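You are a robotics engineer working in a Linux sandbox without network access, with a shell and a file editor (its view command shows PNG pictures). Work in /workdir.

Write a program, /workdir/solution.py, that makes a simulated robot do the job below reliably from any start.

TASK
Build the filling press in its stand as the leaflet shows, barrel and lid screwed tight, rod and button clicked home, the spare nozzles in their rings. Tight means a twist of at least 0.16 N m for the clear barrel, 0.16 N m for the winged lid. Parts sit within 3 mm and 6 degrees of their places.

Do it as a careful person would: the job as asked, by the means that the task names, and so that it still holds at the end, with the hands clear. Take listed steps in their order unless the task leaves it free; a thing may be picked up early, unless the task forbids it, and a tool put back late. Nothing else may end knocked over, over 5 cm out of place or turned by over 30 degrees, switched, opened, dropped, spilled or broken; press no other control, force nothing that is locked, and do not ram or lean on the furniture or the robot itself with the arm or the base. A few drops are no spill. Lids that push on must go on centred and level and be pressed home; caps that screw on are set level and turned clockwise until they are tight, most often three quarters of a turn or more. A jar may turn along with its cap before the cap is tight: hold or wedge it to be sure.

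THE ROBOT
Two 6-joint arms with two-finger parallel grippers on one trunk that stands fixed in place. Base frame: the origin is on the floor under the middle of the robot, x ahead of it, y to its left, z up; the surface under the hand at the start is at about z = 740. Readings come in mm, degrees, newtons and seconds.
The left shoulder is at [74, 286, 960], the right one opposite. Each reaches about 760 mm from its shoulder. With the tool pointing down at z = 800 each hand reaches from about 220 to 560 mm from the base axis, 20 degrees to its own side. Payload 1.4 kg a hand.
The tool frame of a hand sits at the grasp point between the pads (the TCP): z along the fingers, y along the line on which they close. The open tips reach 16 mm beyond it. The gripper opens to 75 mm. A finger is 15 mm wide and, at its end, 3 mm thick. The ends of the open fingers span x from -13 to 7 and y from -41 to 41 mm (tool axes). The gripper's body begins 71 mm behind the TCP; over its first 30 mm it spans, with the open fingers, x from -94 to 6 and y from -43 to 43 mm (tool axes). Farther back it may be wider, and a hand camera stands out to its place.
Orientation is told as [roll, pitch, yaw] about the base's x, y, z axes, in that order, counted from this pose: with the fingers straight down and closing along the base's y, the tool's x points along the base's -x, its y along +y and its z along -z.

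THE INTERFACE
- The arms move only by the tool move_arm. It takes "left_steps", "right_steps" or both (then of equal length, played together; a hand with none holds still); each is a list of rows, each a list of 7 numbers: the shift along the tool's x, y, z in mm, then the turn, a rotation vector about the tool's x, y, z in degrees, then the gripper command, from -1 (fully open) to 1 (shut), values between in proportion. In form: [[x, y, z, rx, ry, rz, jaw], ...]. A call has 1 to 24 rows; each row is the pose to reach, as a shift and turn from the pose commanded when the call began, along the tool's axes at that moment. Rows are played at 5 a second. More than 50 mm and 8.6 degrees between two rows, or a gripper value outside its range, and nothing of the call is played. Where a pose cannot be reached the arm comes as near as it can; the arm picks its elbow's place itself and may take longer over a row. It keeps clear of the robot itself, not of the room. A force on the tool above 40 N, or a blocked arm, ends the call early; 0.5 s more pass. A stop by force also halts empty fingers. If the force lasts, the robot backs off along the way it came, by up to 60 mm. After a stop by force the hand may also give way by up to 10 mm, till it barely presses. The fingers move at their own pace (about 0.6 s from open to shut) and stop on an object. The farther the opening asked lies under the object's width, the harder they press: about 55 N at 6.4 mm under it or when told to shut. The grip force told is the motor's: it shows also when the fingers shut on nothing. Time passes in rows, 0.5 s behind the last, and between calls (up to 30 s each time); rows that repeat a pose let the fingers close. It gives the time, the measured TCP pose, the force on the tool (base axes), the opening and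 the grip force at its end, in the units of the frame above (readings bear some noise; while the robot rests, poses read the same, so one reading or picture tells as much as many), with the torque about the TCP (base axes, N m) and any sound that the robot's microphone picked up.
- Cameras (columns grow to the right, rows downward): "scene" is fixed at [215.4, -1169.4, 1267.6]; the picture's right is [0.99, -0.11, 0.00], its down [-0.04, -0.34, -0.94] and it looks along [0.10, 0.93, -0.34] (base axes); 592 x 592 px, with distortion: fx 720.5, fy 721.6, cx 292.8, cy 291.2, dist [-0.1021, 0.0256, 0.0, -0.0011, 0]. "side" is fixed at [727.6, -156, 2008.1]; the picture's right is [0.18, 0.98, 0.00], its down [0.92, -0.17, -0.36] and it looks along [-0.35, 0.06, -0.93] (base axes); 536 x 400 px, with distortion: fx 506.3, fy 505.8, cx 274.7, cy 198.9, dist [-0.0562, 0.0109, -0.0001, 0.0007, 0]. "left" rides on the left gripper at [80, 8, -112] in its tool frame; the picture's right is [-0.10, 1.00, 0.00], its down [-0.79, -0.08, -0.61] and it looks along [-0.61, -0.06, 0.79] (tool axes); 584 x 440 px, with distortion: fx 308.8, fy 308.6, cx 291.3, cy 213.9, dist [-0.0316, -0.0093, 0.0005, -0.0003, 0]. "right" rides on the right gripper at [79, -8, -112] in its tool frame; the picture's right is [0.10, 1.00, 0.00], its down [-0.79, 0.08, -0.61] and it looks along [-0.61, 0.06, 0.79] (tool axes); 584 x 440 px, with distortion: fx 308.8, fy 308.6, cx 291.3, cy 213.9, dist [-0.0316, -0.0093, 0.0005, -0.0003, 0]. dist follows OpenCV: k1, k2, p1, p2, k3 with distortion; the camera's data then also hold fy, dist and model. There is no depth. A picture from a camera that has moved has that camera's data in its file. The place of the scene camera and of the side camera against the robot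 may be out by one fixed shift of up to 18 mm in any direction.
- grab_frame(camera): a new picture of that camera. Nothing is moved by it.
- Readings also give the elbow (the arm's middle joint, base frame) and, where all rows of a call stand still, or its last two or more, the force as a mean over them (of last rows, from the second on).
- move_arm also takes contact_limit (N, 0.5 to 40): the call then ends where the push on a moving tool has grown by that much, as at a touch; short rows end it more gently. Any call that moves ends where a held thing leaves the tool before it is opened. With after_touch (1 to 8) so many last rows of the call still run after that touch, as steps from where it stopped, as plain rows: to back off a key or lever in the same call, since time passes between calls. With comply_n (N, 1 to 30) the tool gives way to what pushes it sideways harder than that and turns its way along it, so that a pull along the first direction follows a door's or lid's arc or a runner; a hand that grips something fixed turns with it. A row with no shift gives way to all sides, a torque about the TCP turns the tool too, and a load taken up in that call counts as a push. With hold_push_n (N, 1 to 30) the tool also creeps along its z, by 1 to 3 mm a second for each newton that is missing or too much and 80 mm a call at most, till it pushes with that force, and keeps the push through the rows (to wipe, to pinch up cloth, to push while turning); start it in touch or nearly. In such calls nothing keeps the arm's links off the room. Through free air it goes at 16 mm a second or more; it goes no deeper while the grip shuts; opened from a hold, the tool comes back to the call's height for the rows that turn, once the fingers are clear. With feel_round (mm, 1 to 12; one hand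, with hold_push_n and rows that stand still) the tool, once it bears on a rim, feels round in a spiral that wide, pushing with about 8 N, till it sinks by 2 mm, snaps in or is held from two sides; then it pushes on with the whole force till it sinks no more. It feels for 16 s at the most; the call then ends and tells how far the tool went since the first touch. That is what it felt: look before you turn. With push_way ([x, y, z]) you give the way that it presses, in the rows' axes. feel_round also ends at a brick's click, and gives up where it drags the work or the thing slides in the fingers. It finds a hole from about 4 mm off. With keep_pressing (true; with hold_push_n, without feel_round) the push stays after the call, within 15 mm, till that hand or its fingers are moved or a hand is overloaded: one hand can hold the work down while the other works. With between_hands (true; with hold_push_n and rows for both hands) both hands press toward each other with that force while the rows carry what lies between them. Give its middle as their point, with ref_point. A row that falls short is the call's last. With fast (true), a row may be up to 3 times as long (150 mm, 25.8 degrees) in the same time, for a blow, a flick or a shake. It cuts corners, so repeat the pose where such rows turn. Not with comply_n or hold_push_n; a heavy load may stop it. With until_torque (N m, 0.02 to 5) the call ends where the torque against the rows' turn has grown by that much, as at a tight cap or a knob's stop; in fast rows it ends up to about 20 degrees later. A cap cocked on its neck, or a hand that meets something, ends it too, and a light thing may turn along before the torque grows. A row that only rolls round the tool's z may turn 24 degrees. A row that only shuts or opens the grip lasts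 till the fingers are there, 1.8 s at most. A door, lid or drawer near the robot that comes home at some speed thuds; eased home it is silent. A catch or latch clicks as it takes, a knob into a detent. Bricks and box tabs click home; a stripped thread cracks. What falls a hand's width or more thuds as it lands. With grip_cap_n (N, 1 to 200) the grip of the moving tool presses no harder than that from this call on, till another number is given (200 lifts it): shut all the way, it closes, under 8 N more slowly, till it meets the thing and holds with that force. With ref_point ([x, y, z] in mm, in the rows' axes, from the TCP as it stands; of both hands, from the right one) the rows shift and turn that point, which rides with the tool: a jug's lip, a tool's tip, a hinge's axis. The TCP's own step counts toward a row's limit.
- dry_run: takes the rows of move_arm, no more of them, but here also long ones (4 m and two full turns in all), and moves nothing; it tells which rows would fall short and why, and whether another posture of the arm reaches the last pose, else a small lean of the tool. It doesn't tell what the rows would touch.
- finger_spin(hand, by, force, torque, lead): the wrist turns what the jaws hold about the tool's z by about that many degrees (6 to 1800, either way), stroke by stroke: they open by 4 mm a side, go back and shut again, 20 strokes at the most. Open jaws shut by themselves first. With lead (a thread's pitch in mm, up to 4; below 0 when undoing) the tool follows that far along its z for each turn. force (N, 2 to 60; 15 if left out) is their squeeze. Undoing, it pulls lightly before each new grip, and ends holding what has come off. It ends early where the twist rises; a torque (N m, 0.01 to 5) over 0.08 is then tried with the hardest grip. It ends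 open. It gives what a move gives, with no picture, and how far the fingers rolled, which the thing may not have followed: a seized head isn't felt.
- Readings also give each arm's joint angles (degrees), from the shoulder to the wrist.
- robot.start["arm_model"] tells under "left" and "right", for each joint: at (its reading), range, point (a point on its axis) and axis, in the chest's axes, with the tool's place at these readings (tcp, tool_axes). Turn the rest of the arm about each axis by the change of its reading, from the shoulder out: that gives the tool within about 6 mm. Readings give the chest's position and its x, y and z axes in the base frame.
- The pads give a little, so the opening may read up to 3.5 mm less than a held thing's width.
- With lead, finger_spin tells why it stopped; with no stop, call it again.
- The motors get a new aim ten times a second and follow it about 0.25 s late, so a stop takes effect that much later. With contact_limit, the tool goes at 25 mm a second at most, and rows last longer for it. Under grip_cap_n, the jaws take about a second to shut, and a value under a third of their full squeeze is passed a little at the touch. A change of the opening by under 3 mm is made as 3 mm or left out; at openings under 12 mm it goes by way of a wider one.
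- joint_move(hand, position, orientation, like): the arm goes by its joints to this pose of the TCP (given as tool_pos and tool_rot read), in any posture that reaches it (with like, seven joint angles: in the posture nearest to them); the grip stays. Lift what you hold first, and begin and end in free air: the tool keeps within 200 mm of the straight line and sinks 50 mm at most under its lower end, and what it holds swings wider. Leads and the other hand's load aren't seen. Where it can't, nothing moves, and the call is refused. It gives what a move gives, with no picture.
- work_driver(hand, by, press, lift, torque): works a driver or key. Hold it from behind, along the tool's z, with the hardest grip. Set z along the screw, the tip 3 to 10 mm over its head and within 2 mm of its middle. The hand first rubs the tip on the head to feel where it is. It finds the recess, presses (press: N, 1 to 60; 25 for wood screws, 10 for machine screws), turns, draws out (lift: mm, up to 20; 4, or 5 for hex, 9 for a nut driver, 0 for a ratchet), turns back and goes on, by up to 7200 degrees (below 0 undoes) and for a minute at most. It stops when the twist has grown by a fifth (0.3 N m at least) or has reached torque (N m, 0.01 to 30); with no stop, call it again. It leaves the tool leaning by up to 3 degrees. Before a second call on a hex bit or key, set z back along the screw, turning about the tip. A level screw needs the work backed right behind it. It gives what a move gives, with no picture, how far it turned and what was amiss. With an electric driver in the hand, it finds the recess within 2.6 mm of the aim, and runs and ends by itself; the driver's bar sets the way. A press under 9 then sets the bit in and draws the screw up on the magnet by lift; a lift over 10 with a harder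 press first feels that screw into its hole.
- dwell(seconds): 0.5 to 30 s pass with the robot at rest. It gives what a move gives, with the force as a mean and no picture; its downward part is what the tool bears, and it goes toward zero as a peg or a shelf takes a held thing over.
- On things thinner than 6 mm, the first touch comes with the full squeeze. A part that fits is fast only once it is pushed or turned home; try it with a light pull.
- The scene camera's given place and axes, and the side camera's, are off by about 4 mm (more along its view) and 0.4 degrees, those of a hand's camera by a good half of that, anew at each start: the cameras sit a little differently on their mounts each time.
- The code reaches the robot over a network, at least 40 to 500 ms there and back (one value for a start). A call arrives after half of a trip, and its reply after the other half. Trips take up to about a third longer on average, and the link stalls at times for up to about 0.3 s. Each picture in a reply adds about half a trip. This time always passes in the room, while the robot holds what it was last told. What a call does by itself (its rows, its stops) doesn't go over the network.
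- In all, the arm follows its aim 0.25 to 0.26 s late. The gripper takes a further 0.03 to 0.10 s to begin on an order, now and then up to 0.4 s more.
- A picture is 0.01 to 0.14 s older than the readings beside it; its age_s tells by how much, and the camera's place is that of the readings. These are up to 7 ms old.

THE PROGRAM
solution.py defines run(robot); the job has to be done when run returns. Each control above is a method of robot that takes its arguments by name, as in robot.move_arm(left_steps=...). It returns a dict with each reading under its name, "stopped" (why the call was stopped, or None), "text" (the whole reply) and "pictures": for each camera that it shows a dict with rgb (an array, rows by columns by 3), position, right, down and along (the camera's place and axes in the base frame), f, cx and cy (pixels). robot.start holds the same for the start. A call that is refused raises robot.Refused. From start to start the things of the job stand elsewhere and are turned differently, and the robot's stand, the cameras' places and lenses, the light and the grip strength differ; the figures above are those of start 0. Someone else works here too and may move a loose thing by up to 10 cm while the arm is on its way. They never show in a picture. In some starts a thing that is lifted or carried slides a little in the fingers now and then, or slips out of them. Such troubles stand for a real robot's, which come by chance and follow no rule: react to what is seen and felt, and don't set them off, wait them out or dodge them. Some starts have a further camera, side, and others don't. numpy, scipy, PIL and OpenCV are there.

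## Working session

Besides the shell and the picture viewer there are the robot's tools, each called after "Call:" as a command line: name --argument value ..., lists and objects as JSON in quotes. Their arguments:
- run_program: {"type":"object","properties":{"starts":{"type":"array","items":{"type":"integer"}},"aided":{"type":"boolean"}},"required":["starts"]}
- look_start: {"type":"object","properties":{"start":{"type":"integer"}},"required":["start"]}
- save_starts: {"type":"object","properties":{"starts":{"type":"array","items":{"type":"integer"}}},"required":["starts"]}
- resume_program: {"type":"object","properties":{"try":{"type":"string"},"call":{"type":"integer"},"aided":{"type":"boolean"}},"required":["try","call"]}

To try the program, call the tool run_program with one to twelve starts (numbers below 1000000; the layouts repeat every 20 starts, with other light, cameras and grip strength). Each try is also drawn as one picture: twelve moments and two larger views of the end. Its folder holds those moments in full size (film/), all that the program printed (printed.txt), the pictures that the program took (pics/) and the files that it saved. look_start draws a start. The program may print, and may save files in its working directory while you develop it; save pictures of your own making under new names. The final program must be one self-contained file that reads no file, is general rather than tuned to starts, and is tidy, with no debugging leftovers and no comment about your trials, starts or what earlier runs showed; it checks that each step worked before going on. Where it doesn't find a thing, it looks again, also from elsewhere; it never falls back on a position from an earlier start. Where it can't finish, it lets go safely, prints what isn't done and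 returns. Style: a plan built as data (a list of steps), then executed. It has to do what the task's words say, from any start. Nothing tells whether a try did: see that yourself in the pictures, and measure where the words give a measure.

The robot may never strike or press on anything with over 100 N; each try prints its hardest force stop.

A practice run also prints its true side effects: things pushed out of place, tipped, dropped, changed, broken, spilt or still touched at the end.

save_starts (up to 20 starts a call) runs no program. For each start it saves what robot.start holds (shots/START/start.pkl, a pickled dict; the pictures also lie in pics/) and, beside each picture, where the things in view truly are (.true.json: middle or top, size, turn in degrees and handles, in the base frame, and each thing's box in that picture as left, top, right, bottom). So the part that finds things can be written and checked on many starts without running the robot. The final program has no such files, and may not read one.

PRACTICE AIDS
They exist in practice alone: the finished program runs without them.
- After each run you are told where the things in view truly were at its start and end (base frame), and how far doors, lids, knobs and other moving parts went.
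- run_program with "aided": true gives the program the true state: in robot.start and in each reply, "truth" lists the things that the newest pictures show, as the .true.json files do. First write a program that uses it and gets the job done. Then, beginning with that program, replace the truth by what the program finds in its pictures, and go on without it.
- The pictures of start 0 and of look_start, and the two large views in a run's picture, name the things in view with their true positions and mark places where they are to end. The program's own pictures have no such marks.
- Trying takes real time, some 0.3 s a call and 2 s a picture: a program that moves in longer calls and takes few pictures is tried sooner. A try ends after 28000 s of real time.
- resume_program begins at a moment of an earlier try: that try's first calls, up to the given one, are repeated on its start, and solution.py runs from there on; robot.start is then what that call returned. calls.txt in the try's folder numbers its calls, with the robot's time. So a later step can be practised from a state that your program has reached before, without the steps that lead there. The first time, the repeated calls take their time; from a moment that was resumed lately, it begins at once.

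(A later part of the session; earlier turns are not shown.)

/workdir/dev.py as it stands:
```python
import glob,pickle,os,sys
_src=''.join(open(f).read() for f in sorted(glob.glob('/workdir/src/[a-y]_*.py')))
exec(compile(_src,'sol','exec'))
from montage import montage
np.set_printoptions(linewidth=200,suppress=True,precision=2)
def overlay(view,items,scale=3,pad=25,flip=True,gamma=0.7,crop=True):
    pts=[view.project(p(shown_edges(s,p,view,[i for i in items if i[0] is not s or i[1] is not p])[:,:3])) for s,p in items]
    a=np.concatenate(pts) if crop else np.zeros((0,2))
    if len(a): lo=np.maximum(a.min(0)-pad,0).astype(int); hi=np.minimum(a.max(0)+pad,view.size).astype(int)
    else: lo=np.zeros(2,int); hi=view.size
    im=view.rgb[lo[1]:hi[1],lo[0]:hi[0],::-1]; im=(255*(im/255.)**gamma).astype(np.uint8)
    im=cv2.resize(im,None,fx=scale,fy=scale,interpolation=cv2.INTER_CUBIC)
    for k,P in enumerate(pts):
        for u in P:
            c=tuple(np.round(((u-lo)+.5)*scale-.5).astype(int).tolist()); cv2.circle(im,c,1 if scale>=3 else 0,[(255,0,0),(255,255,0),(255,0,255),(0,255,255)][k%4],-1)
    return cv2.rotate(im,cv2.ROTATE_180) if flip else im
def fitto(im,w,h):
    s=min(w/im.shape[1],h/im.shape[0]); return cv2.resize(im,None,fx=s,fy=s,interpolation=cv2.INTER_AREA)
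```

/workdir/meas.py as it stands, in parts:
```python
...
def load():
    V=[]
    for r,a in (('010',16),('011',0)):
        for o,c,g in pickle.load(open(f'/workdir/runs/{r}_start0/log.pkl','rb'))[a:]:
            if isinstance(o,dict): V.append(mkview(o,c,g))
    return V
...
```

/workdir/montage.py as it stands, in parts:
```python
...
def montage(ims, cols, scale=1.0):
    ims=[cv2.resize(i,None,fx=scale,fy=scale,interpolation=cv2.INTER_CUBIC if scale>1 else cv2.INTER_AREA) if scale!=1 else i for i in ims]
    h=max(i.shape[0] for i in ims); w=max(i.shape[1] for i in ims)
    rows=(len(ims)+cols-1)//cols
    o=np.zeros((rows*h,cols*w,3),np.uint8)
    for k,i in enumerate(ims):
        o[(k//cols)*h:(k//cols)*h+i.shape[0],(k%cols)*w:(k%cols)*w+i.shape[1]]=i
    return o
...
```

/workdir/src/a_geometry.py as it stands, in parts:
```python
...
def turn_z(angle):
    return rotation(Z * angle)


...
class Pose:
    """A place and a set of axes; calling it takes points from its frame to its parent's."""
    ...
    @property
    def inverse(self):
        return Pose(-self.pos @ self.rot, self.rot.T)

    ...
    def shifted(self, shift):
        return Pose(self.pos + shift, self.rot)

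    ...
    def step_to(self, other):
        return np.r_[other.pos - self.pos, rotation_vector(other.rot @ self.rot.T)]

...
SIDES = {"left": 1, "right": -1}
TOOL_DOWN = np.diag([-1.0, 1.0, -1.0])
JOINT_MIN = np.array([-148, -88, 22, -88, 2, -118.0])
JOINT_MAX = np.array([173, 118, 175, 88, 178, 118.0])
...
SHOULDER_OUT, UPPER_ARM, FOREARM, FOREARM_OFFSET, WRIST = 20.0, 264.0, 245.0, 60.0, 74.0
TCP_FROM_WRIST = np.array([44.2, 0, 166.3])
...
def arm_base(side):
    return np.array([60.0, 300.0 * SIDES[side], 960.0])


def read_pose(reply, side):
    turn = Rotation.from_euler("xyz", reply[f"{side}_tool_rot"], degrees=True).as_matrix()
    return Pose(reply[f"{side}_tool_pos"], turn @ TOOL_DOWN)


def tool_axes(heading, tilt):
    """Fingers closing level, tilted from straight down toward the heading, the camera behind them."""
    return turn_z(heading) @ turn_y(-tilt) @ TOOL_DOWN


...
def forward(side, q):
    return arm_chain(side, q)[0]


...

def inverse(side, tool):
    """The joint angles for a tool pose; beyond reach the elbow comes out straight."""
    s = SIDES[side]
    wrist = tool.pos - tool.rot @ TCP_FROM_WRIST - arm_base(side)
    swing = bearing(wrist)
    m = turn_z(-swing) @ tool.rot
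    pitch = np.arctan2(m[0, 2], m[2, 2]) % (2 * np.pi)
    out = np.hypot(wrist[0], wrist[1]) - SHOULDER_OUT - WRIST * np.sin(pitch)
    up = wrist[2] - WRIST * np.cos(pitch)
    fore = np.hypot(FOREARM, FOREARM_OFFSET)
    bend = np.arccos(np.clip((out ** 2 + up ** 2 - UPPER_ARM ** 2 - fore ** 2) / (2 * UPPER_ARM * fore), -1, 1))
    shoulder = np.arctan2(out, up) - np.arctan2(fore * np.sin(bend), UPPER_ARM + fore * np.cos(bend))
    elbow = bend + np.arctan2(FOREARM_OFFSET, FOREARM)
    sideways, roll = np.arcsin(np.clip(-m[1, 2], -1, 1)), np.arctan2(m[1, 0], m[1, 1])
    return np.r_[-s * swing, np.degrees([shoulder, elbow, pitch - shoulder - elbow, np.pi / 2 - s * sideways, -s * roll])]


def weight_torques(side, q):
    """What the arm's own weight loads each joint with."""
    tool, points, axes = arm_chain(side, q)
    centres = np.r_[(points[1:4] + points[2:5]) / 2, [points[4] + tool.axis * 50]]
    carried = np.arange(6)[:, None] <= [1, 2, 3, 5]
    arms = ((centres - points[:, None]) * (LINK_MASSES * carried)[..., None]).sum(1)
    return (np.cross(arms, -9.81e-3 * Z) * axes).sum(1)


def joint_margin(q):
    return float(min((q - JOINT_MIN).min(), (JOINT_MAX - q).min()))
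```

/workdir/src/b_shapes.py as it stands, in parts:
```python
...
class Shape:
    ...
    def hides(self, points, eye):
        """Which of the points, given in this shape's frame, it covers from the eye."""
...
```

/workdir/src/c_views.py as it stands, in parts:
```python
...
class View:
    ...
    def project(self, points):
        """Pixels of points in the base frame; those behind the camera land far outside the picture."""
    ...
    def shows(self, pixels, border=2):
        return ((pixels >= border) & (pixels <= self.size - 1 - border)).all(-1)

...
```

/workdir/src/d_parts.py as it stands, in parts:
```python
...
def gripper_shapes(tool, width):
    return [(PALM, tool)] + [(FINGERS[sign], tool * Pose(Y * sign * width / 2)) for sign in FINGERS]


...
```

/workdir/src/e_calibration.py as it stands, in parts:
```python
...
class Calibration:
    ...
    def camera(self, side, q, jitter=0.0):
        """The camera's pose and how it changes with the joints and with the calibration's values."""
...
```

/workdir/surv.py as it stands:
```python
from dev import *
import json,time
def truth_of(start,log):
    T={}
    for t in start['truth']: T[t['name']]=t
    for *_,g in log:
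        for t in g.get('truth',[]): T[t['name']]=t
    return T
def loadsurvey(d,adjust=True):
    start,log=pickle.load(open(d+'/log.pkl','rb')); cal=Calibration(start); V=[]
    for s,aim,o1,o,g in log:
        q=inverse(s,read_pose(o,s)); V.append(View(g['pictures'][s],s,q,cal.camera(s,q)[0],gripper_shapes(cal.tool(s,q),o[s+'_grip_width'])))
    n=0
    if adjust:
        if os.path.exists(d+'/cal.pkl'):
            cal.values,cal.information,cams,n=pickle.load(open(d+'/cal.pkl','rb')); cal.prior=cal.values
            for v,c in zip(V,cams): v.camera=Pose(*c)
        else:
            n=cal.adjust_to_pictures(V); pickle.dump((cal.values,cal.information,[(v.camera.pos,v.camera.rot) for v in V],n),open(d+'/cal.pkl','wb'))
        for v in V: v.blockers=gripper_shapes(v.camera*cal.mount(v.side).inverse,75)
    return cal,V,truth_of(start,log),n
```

Call:
run_program --starts '[3]' --aided true

```text
start 3: the program ran to its end; ended at 66 s after 41 calls; force stops 0; side effects: none; picture: runs/013_start3/film.png
truly, at the start (base frame, mm): press stand middle [516.0, 73.0, 765.0], turned -107.0 degrees; nozzle ring middle [451.0, -144.0, 747.0], turned -158.0 degrees; pink nozzle middle [272.0, -19.0, 759.0], turned -70.0 degrees; yellow nozzle middle [347.0, 10.0, 759.0], turned -174.0 degrees; green nozzle middle [298.0, -84.0, 759.0], turned -71.0 degrees; piston middle [479.0, -266.0, 751.0], turned -138.0 degrees; clear barrel middle [618.0, -199.0, 760.0], turned -172.0 degrees; plunger rod middle [337.0, 81.0, 798.0], turned -77.0 degrees; winged lid middle [312.0, -178.0, 751.0], turned 71.0 degrees; thumb button middle [455.0, 234.0, 752.0], turned -120.0 degrees; crank handle middle [297.0, 460.0, 756.0], turned -90.0 degrees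; rubber chuck middle [297.0, 525.0, 750.0], turned -90.0 degrees; green felt pen middle [397.0, 414.0, 758.0], turned -90.0 degrees; pen rest middle [397.0, 409.0, 749.0], turned -90.0 degrees; small wheel middle [377.0, 525.0, 754.0], turned -90.0 degrees; thumb nut middle [472.0, 420.0, 747.0], turned -90.0 degrees
truly, at the end (base frame, mm): press stand middle [516.0, 73.0, 765.0], turned -107.0 degrees; nozzle ring middle [451.0, -144.0, 747.0], turned -158.0 degrees; pink nozzle middle [272.0, -19.0, 759.0], turned -70.0 degrees; yellow nozzle middle [347.0, 10.0, 759.0], turned -174.0 degrees; green nozzle middle [298.0, -84.0, 759.0], turned -71.0 degrees; piston middle [479.0, -266.0, 751.0], turned -138.0 degrees; clear barrel middle [618.0, -199.0, 760.0], turned -172.0 degrees; plunger rod middle [337.0, 81.0, 798.0], turned -77.0 degrees; winged lid middle [312.0, -178.0, 751.0], turned 71.0 degrees; thumb button middle [455.0, 234.0, 752.0], turned -120.0 degrees; crank handle middle [297.0, 460.0, 756.0], turned -90.0 degrees; green felt pen middle [397.0, 414.0, 758.0], turned -90.0 degrees; pen rest middle [397.0, 409.0, 749.0], turned -90.0 degrees; rubber chuck middle [297.0, 525.0, 750.0], turned -90.0 degrees; small wheel middle [377.0, 525.0, 754.0], turned -90.0 degrees; thumb nut middle [472.0, 420.0, 747.0], turned -90.0 degrees
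6 [-0.17 -0.3  -0.25 -0.11 -0.02 -0.2 ] [-0.1 -0.2  1. ]
step 6.0 0.8 [-0.06 -0.22  0.09 -0.12  0.02 -0.34] [-3.1 -1.2 -1.1]
step 7.0 1.0 [-0.39 -0.38  0.   -0.25 -0.04 -0.14] [-4.6 -1.7 -1.1]
step 7.9 1.2 [-0.19 -0.56  0.25 -0.32 -0.28 -0.31] [-3.5 -1.9 -1.1]
step 8.9 1.4 [-0.03 -0.28 -0.17 -0.05 -0.11 -0.43] [-0.7  0.1  0.1]
step 9.9 1.6 [-0.25 -0.46 -0.06 -0.27 -0.18 -0.21] [-5.8 -3.5 -1.9]
step 10.8 1.4 [-0.   -0.22  0.17 -0.13 -0.01 -0.05] [1.3 1.6 1. ]
step 11.8 1.2 [ 0.09 -0.1   0.17 -0.16  0.18  0.21] [4.6 2.3 1.3]
step 12.7 1.0 [0.2  0.09 0.3  0.12 0.28 0.24] [ 0.9 -0.3 -1.3]
step 13.6 0.8 [ 0.14  0.14  0.43 -0.   -0.02  0.03] [-5.2 -2.3 -2.8]
step 14.6 0.6 [-0.01  0.18  0.43  0.03 -0.17  0.07] [-0.9 -0.1 -1.4]
step 15.5 0.4 [ 0.04  0.01  0.51 -0.29  0.03  0.27] [-0.6  0.3 -3.6]
step 16.4 0.2 [-0.08  0.24  0.16  0.12  0.13  0.28] [-0.9  1.1 -4.2]
step 17.4 0.0 [0.2  0.33 0.14 0.05 0.18 0.18] [7.3 4.1 1.5]
step 18.4 -0.2 [ 0.06  0.26  0.26 -0.04 -0.    0.33] [-4.8 -2.9 -2. ]
step 19.4 -0.4 [ 0.04  0.41  0.04  0.22 -0.08  0.08] [1.5 2.4 0.1]
step 20.3 -0.6 [ 0.19  0.09  0.44 -0.35  0.21  0.29] [-3.6 -1.4 -1.4]
step 21.3 -0.8 [0.21 0.3  0.4  0.08 0.36 0.42] [-1.3  0.2 -2.4]
wait 23.0 -0.8 [0.24 0.31 0.15 0.12 0.39 0.44] [-1.3  0.2 -1.4]
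wait 26.8 -0.8 [0.22 0.31 0.1  0.16 0.37 0.42] [ 0.1  0.1 -2.1]
wait 37.5 -0.8 [0.14 0.22 0.17 0.08 0.23 0.36] [ 0.   0.2 -1.6]
ramp 39.8 1.2 [ 0.03 -0.53  0.14 -0.22 -0.02 -0.22] [ 0.2 -1.2  0. ]
wait 41.0 1.2 [ 0.03 -0.52  0.16 -0.24 -0.02 -0.22] [-0.2 -0.4  0.2]
wait 42.8 1.2 [ 0.03 -0.54  0.18 -0.25 -0.02 -0.21] [ 0.2  0.  -0.1]
ramp 45.2 -0.8 [ 0.55  0.37 -0.24  0.55  0.42  0.37] [5.9 2.3 2. ]
wait 46.4 -0.8 [ 0.36  0.37 -0.18  0.29  0.44  0.37] [0.7 0.7 0. ]
wait 48.1 -0.8 [ 0.36  0.38 -0.22  0.31  0.44  0.37] [ 0.1  0.2 -0.5]
quick 49.3 1.2 [ 0.16 -0.16 -0.19 -0.14  0.2   0.16] [-7.1 -4.  -1.9]
wait 50.5 1.2 [ 0.24 -0.04 -0.26 -0.09  0.18  0.14] [-0.3 -0.5 -0.1]
quick 51.8 -0.8 [ 0.37  0.46  0.22 -0.01  0.28  0.3 ] [-4.5 -1.7 -3.8]
wait 53.0 -0.8 [ 0.39  0.46  0.14 -0.02  0.3   0.32] [-1.   1.2 -1.9]
dither 56.0 0.2 [-0.06 -0.15 -0.    0.17  0.06  0.1 ] [-2.1 -0.4 -1.4]
wait 57.2 0.2 [-0.06 -0.22  0.13  0.01  0.06  0.1 ] [-0.3  0.   0.2]
dither 60.1 -0.8 [ 0.13 -0.08  0.14 -0.2   0.03  0.17] [ 0.1 -0.2  0. ]
wait 61.3 -0.8 [ 0.13 -0.07  0.13 -0.2  -0.03  0.08] [ 0.4 -1.1  0.2]
dither 64.2 -0.5 [ 0.17 -0.03 -0.05 -0.14  0.04  0.09] [2.7 0.5 1.3]
wait 65.5 -0.5 [ 0.18 -0.05 -0.01 -0.17  0.04  0.09] [0.5 0.8 0.6]
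```

```bash
cd /workdir; cat > t7.py <<'E'
from surv import *
np.set_printoptions(precision=3)
def campose(p): return Pose(p['position'],Rotation.from_matrix(np.array([p['right'],p['down'],p['along']]).T).as_matrix())
for s in (0,3,5):
    start,log=pickle.load(open(f'runs/012_start{s}/log.pkl','rb'))
    if s==0: print(log[0][3]['left_tool_pos'],log[0][3]['left_tool_rot'],log[0][3]['left_joint angles'],log[0][4]['pictures']['left']['position'].tolist(),log[0][4]['pictures']['left']['right'].tolist(), list(log[0][4]))
    for side in SIDES:
        L=[l for l in log if l[0]==side]
        A=[forward(side,np.delete(l[3][side+'_joint angles'],2)) for l in L]; B=[read_pose(l[3],side) for l in L]; C=[campose(l[4]['pictures'][side]) for l in L]
        d=np.array([a.step_to(b) for a,b in zip(A,B)]); print(s,side,'joints vs tool',d.mean(0),d.std(0))
        for nm,P in (('joints',A),('tool',B)):
            M=[p.inverse*c for p,c in zip(P,C)]; d=np.array([M[0].step_to(m) for m in M]); print('   cam vs',nm,d.std(0))
E
python3 t7.py
```

```text
[330.2, 331.7, 961.6] [0.4, -0.2, -0.2] [-5.5, 9.4, 0.0, 98.5, 71.8, 90.4, -5.7] [250.4, 338.2, 1074.1] [0.0998, 0.995, 0.0084] ['stopped', 'text', 'taken', 'truth', 'pictures']
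0 left joints vs tool [ 0.057 -0.111  0.094 -0.025  0.003 -0.   ] [0.122 0.262 0.2   0.037 0.032 0.052]
   cam vs joints [0.358 0.326 0.236 0.024 0.025 0.042]
   cam vs tool [0.347 0.292 0.199 0.028 0.042 0.033]
0 right joints vs tool [ 0.064  0.016  0.096 -0.     0.003 -0.011] [0.31  0.238 0.233 0.027 0.051 0.044]
   cam vs joints [0.278 0.359 0.223 0.047 0.042 0.042]
   cam vs tool [0.252 0.26  0.178 0.039 0.033 0.04 ]
3 left joints vs tool [0.049 0.046 0.039 0.016 0.026 0.012] [0.191 0.238 0.284 0.044 0.063 0.051]
   cam vs joints [0.367 0.415 0.307 0.04  0.054 0.039]
   cam vs tool [0.472 0.426 0.296 0.032 0.038 0.026]
3 right joints vs tool [ 0.258  0.032  0.005  0.003  0.009 -0.022] [0.239 0.25  0.251 0.029 0.054 0.041]
   cam vs joints [0.325 0.312 0.25  0.028 0.056 0.042]
   cam vs tool [0.324 0.343 0.302 0.037 0.037 0.027]
5 left joints vs tool [ 0.036 -0.086  0.246 -0.004 -0.007 -0.027] [0.25  0.208 0.309 0.047 0.06  0.028]
   cam vs joints [0.342 0.381 0.232 0.058 0.059 0.029]
   cam vs tool [0.342 0.334 0.238 0.042 0.04  0.023]
5 right joints vs tool [ 0.182  0.032  0.083 -0.004 -0.014 -0.022] [0.087 0.146 0.244 0.036 0.048 0.055]
   cam vs joints [0.286 0.305 0.212 0.045 0.034 0.052]
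   cam vs tool [0.289 0.26  0.224 0.034 0.032 0.031]
```

```bash
cd /workdir; cat > x_fric.py <<'E'
def run(robot):
    side='right'; np.set_printoptions(precision=2,suppress=True,linewidth=200)
    def jump(side,q):
        p=forward(side,q)
        return robot.joint_move(hand=side,position=p.pos.tolist(),orientation=Rotation.from_matrix(p.rot@TOOL_DOWN).as_euler('xyz',degrees=True).tolist(),like=np.insert(q,2,0).tolist())
    jump('left',inverse('left',Pose([300,380,1000],tool_axes(0,0))))
    P0=cmd=Pose([430,-100,950],tool_axes(25,35)); jump(side,inverse(side,cmd))
    def rep(tag,o):
        p=read_pose(o,side); print(tag,'cmd',cmd.pos-P0.pos,'pos',p.pos-P0.pos,'rot',cmd.step_to(p)[3:],'dq',np.delete(o[side+'_joint angles'],2)-inverse(side,cmd))
    def play(shifts,tag,**kw):
        nonlocal cmd
        o=robot.move_arm(right_steps=[[*(cmd.rot.T@s).tolist(),0,0,0,-1.0] for s in shifts],**kw); cmd=cmd.shifted(shifts[-1]); rep(tag,o)
    def wait(t): rep('wait',robot.dwell(seconds=t))
    wait(1)
    for k in range(4): play([0*X],'null')
    for k in range(8): play([.7*Y],'y')
    wait(1)
    for k in range(4): play([-.7*X*j/4 for j in (1,2,3,4,4,4)],'xslow')
    for k in range(5): play([-Z*j for j in range(1,6)],'down')
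    wait(1)
E
cat src/a_geometry.py x_fric.py > solution.py
```

```text
(no output)
```

Call:
run_program --starts '[3]' --aided true

```text
start 3: the program ran to its end; ended at 35 s after 26 calls; force stops 0; side effects: none; picture: runs/014_start3/film.png
truly, at the start (base frame, mm): press stand middle [516.0, 73.0, 765.0], turned -107.0 degrees; nozzle ring middle [451.0, -144.0, 747.0], turned -158.0 degrees; pink nozzle middle [272.0, -19.0, 759.0], turned -70.0 degrees; yellow nozzle middle [347.0, 10.0, 759.0], turned -174.0 degrees; green nozzle middle [298.0, -84.0, 759.0], turned -71.0 degrees; piston middle [479.0, -266.0, 751.0], turned -138.0 degrees; clear barrel middle [618.0, -199.0, 760.0], turned -172.0 degrees; plunger rod middle [337.0, 81.0, 798.0], turned -77.0 degrees; winged lid middle [312.0, -178.0, 751.0], turned 71.0 degrees; thumb button middle [455.0, 234.0, 752.0], turned -120.0 degrees; crank handle middle [297.0, 460.0, 756.0], turned -90.0 degrees; rubber chuck middle [297.0, 525.0, 750.0], turned -90.0 degrees; green felt pen middle [397.0, 414.0, 758.0], turned -90.0 degrees; pen rest middle [397.0, 409.0, 749.0], turned -90.0 degrees; small wheel middle [377.0, 525.0, 754.0], turned -90.0 degrees; thumb nut middle [472.0, 420.0, 747.0], turned -90.0 degrees
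truly, at the end (base frame, mm): press stand middle [516.0, 73.0, 765.0], turned -107.0 degrees; nozzle ring middle [451.0, -144.0, 747.0], turned -158.0 degrees; pink nozzle middle [272.0, -19.0, 759.0], turned -70.0 degrees; yellow nozzle middle [347.0, 10.0, 759.0], turned -174.0 degrees; green nozzle middle [298.0, -84.0, 759.0], turned -71.0 degrees; piston middle [479.0, -266.0, 751.0], turned -138.0 degrees; clear barrel middle [618.0, -199.0, 760.0], turned -172.0 degrees; plunger rod middle [337.0, 81.0, 798.0], turned -77.0 degrees; winged lid middle [312.0, -178.0, 751.0], turned 71.0 degrees; thumb button middle [455.0, 234.0, 752.0], turned -120.0 degrees; crank handle middle [297.0, 460.0, 756.0], turned -90.0 degrees; green felt pen middle [397.0, 414.0, 758.0], turned -90.0 degrees; pen rest middle [397.0, 409.0, 749.0], turned -90.0 degrees; rubber chuck middle [297.0, 525.0, 750.0], turned -90.0 degrees; small wheel middle [377.0, 525.0, 754.0], turned -90.0 degrees; thumb nut middle [472.0, 420.0, 747.0], turned -90.0 degrees
.5 -1.6] rot [ 0.18  0.19 -0.23] dq [ 0.05  0.1   0.16 -0.23 -0.06  0.36]
null cmd [0. 0. 0.] pos [-0.3  0.5 -1.7] rot [ 0.18  0.19 -0.23] dq [ 0.05  0.1   0.16 -0.23 -0.06  0.36]
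null cmd [0. 0. 0.] pos [-0.3  0.5 -1.7] rot [ 0.18  0.19 -0.23] dq [ 0.05  0.1   0.16 -0.23 -0.06  0.36]
null cmd [0. 0. 0.] pos [-0.3  0.5 -1.7] rot [ 0.18  0.19 -0.23] dq [ 0.05  0.1   0.16 -0.23 -0.06  0.36]
y cmd [0.  0.7 0. ] pos [-0.3  0.5 -1.7] rot [ 0.18  0.19 -0.23] dq [-0.05  0.03  0.25 -0.25 -0.12  0.28]
y cmd [0.  1.4 0. ] pos [-0.7  1.1 -1.4] rot [ 0.11  0.16 -0.19] dq [-0.04 -0.05  0.34 -0.27 -0.07  0.21]
y cmd [0.  2.1 0. ] pos [-0.7  1.2 -1.4] rot [ 0.11  0.16 -0.19] dq [-0.14 -0.12  0.43 -0.28 -0.13  0.13]
y cmd [0.  2.8 0. ] pos [-0.7  2.1 -1.3] rot [ 0.03  0.13 -0.04] dq [-0.13 -0.2   0.52 -0.3  -0.08  0.05]
y cmd [0.  3.5 0. ] pos [-0.2  2.3 -0.4] rot [ 0.12 -0.06 -0.04] dq [-0.13 -0.27  0.51 -0.32 -0.14 -0.03]
y cmd [0.  4.2 0. ] pos [-1.2  3.7 -0.6] rot [ 0.04 -0.09  0.  ] dq [-0.03 -0.34  0.6  -0.34  0.01 -0.01]
y cmd [0.  4.9 0. ] pos [-1.1  3.7 -0.6] rot [ 0.04 -0.09  0.  ] dq [-0.12 -0.42  0.69 -0.36 -0.15 -0.09]
y cmd [0.  5.6 0. ] pos [-1.1  3.7 -0.8] rot [ 0.04 -0.09  0.  ] dq [-0.22 -0.49  0.79 -0.38 -0.2  -0.17]
wait cmd [0.  5.6 0. ] pos [-1.1  3.8 -0.6] rot [ 0.04 -0.09  0.  ] dq [-0.22 -0.49  0.79 -0.38 -0.2  -0.17]
xslow cmd [-0.7  5.6  0. ] pos [-1.2  3.8 -0.6] rot [ 0.04 -0.09  0.1 ] dq [-0.17 -0.36  0.63 -0.36 -0.24 -0.21]
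xslow cmd [-1.4  5.6  0. ] pos [-1.4  4.6 -0.5] rot [ 0.04 -0.09  0.1 ] dq [-0.13 -0.23  0.47 -0.33 -0.17 -0.16]
xslow cmd [-2.1  5.6  0. ] pos [-1.7  5.2 -0.7] rot [ 0.04 -0.09  0.1 ] dq [-0.08 -0.1   0.22 -0.31 -0.1  -0.1 ]
xslow cmd [-2.8  5.6  0. ] pos [-1.8  5.5 -0.6] rot [ 0.08 -0.18  0.  ] dq [-0.04  0.02  0.16 -0.38 -0.03 -0.15]
down cmd [-2.8  5.6 -5. ] pos [-2.1  5.4 -3.7] rot [ 0.08 -0.18  0.  ] dq [-0.04 -0.19  0.06 -0.07 -0.03 -0.15]
down cmd [ -2.8   5.6 -10. ] pos [-4.1  5.3 -9.3] rot [ 0.04 -0.09  0.1 ] dq [ 0.06 -0.42  0.38 -0.06 -0.03 -0.05]
down cmd [ -2.8   5.6 -15. ] pos [ -2.8   5.3 -12.3] rot [ 0.17 -0.36 -0.  ] dq [-0.04 -0.47  0.22 -0.15 -0.03 -0.05]
down cmd [ -2.8   5.6 -20. ] pos [ -2.3   5.6 -18.2] rot [ 0.17 -0.36 -0.  ] dq [-0.04 -0.34  0.18 -0.24 -0.03 -0.05]
down cmd [ -2.8   5.6 -25. ] pos [ -2.8   5.1 -22.5] rot [ 0.17 -0.36 -0.  ] dq [-0.04 -0.54  0.26 -0.12 -0.03 -0.05]
wait cmd [ -2.8   5.6 -25. ] pos [ -2.9   5.1 -22.5] rot [ 0.17 -0.36 -0.  ] dq [-0.04 -0.54  0.26 -0.12 -0.03 -0.05]
```

```bash
cd /workdir; head -8 runs/014_start3/printed.txt
```

```text
wait cmd [0. 0. 0.] pos [-0.2  0.5 -1.6] rot [ 0.18  0.19 -0.23] dq [ 0.05  0.1   0.16 -0.23 -0.06  0.36]
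null cmd [0. 0. 0.] pos [-0.2  0.5 -1.6] rot [ 0.18  0.19 -0.23] dq [ 0.05  0.1   0.16 -0.23 -0.06  0.36]
null cmd [0. 0. 0.] pos [-0.3  0.5 -1.7] rot [ 0.18  0.19 -0.23] dq [ 0.05  0.1   0.16 -0.23 -0.06  0.36]
null cmd [0. 0. 0.] pos [-0.3  0.5 -1.7] rot [ 0.18  0.19 -0.23] dq [ 0.05  0.1   0.16 -0.23 -0.06  0.36]
null cmd [0. 0. 0.] pos [-0.3  0.5 -1.7] rot [ 0.18  0.19 -0.23] dq [ 0.05  0.1   0.16 -0.23 -0.06  0.36]
y cmd [0.  0.7 0. ] pos [-0.3  0.5 -1.7] rot [ 0.18  0.19 -0.23] dq [-0.05  0.03  0.25 -0.25 -0.12  0.28]
y cmd [0.  1.4 0. ] pos [-0.7  1.1 -1.4] rot [ 0.11  0.16 -0.19] dq [-0.04 -0.05  0.34 -0.27 -0.07  0.21]
y cmd [0.  2.1 0. ] pos [-0.7  1.2 -1.4] rot [ 0.11  0.16 -0.19] dq [-0.14 -0.12  0.43 -0.28 -0.13  0.13]
```

```bash
cd /workdir; cat > t7.py <<'E'
from surv import *
ims=[]
for s in (0,4):
    cal,V,T,n=loadsurvey(f'runs/012_start{s}')
    for i in (4,5,17):
        v=V[i]; im=(255*(v.rgb[:,:,::-1]/255.)**.45).astype(np.uint8).copy()
        for x,z,c in ((150,890,(0,0,255)),(170,890,(0,255,0)),(190,890,(255,0,0)),(170,740,(0,255,255))):
            for p in v.project(np.array([[x,y,z] for y in range(-500,500,15)])): cv2.circle(im,tuple(p.astype(int).tolist()),1,c,-1)
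        ims.append(cv2.rotate(im,cv2.ROTATE_180))
cv2.imwrite('v/a.png',montage(ims,3,.9))
E
python3 t7.py; ls runs/011_start0/film | head -20
```

```text
00_0s.png
01_12s.png
02_18s.png
03_31s.png
04_37s.png
05_49s.png
06_56s.png
07_67s.png
08_74s.png
09_85s.png
10_91s.png
11_97s.png
```

View /workdir/v/a.png

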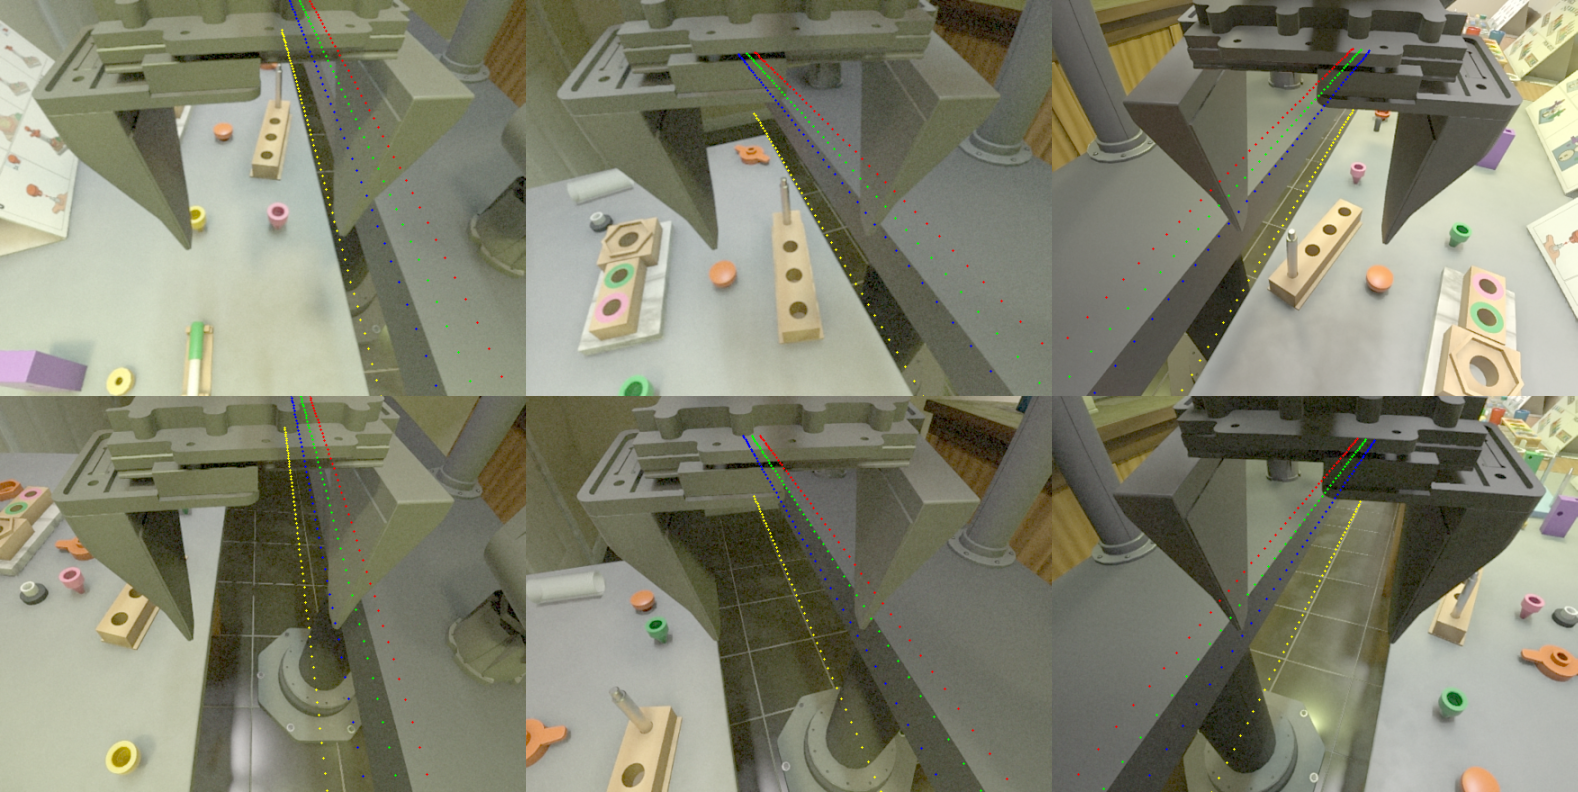

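```bash
cd /workdir; python3 - <<'E'
s=open('src/a_geometry.py').read()
a=s.index('def inverse('); b=s.index('def weight_torques')
s=s[:a]+'''def inverse(side, tool):
    """The joint angles for a tool pose, or for a stack of them; beyond reach the elbow comes out straight."""
    s = SIDES[side]
    wx, wy, wz = np.moveaxis(tool.pos - tool.rot @ TCP_FROM_WRIST - arm_base(side), -1, 0)
    swing = np.arctan2(wy, wx)
    (xx, xy, xz), (yx, yy, yz), (_, _, zz) = np.moveaxis(tool.rot, (-2, -1), (0, 1))
    cos, sin = np.cos(swing), np.sin(swing)
    pitch = np.arctan2(cos * xz + sin * yz, zz) % (2 * np.pi)
    out = np.hypot(wx, wy) - SHOULDER_OUT - WRIST * np.sin(pitch)
    up = wz - WRIST * np.cos(pitch)
    fore = np.hypot(FOREARM, FOREARM_OFFSET)
    bend = np.arccos(np.clip((out ** 2 + up ** 2 - UPPER_ARM ** 2 - fore ** 2) / (2 * UPPER_ARM * fore), -1, 1))
    shoulder = np.arctan2(out, up) - np.arctan2(fore * np.sin(bend), UPPER_ARM + fore * np.cos(bend))
    elbow = bend + np.arctan2(FOREARM_OFFSET, FOREARM)
    sideways = np.arcsin(np.clip(sin * xz - cos * yz, -1, 1))
    roll = np.arctan2(cos * yx - sin * xx, cos * yy - sin * xy)
    return np.degrees(np.stack([-s * swing, shoulder, elbow, pitch - shoulder - elbow, np.pi / 2 - s * sideways, -s * roll], -1))


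'''+s[b:]
a=s.index('def joint_margin')
s=s[:a]+'''def joint_margins(q):
    return np.minimum(q - JOINT_MIN, JOINT_MAX - q)


'''
open('src/a_geometry.py','w').write(s)
E
cat > t7.py <<'E'
from surv import *
cal,V,T,n=loadsurvey('runs/012_start0')
q=np.array([10,20,80,50,70,30.]); print(inverse('left',forward('left',q)),inverse('right',forward('right',q)))
SURVEY=[(310,240,990,0,0,0),(400,240,980,-10,12,0),(470,210,960,-10,30,20),(400,290,950,-45,30,0),(280,320,980,-85,0,0),(280,120,980,-100,10,0),(320,50,970,0,8,0),(420,40,960,-10,20,-30),(470,20,960,-5,40,25),(370,60,1000,25,28,0),(280,140,970,60,5,0),(360,200,1080,-15,45,-35)]
G=np.array([[x,y,755] for x in range(200,801,40) for y in range(440,-361,-40)],float); cnt=np.zeros(len(G),int)
for s,k in SIDES.items():
    for x,y,z,h,t,r in SURVEY:
        tool=Pose([x,35+y*k,z],tool_axes(h*k,t)@turn_z(r*k)); q=inverse(s,tool)
        if joint_margins(q).min()<10: print(s,x,y,q)
        v=V[0 if k>0 else 12]; v.camera=tool*cal.mounts[s]; ok=v.shows(v.project(G),15)&(v.project(G)[:,1]<320)&(np.linalg.norm(G-v.camera.pos,axis=1)<520)
        for sh,p in gripper_shapes(tool,75):
            for d in (12*X,-12*X,12*Y,-12*Y): ok&=~sh.hides(p.inverse(G+d),p.inverse(v.camera.pos))
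        cnt+=ok
print(cnt.reshape(16,-1)[::-1])
E
python3 t7.py
```

```text
Traceback (most recent call last):
  File "/workdir/t7.py", line 1, in <module>
    from surv import *
  File "/workdir/surv.py", line 1, in <module>
    from dev import *
  File "/workdir/dev.py", line 3, in <module>
    exec(compile(_src,'sol','exec'))
         ~~~~~~~^^^^^^^^^^^^^^^^^^^
  File "sol", line 89
    """The joint angles for a tool pose, or for a stack of them; beyond reach the elbow comes out straight."""
    ^^^^^^^^^^^^^^^^^^^^^^^^^^^^^^^^^^^^^^^^^^^^^^^^^^^^^^^^^^^^^^^^^^^^^^^^^^^^^^^^^^^^^^^^^^^^^^^^^^^^^^^^^^
IndentationError: expected an indented block after function definition on line 88
```

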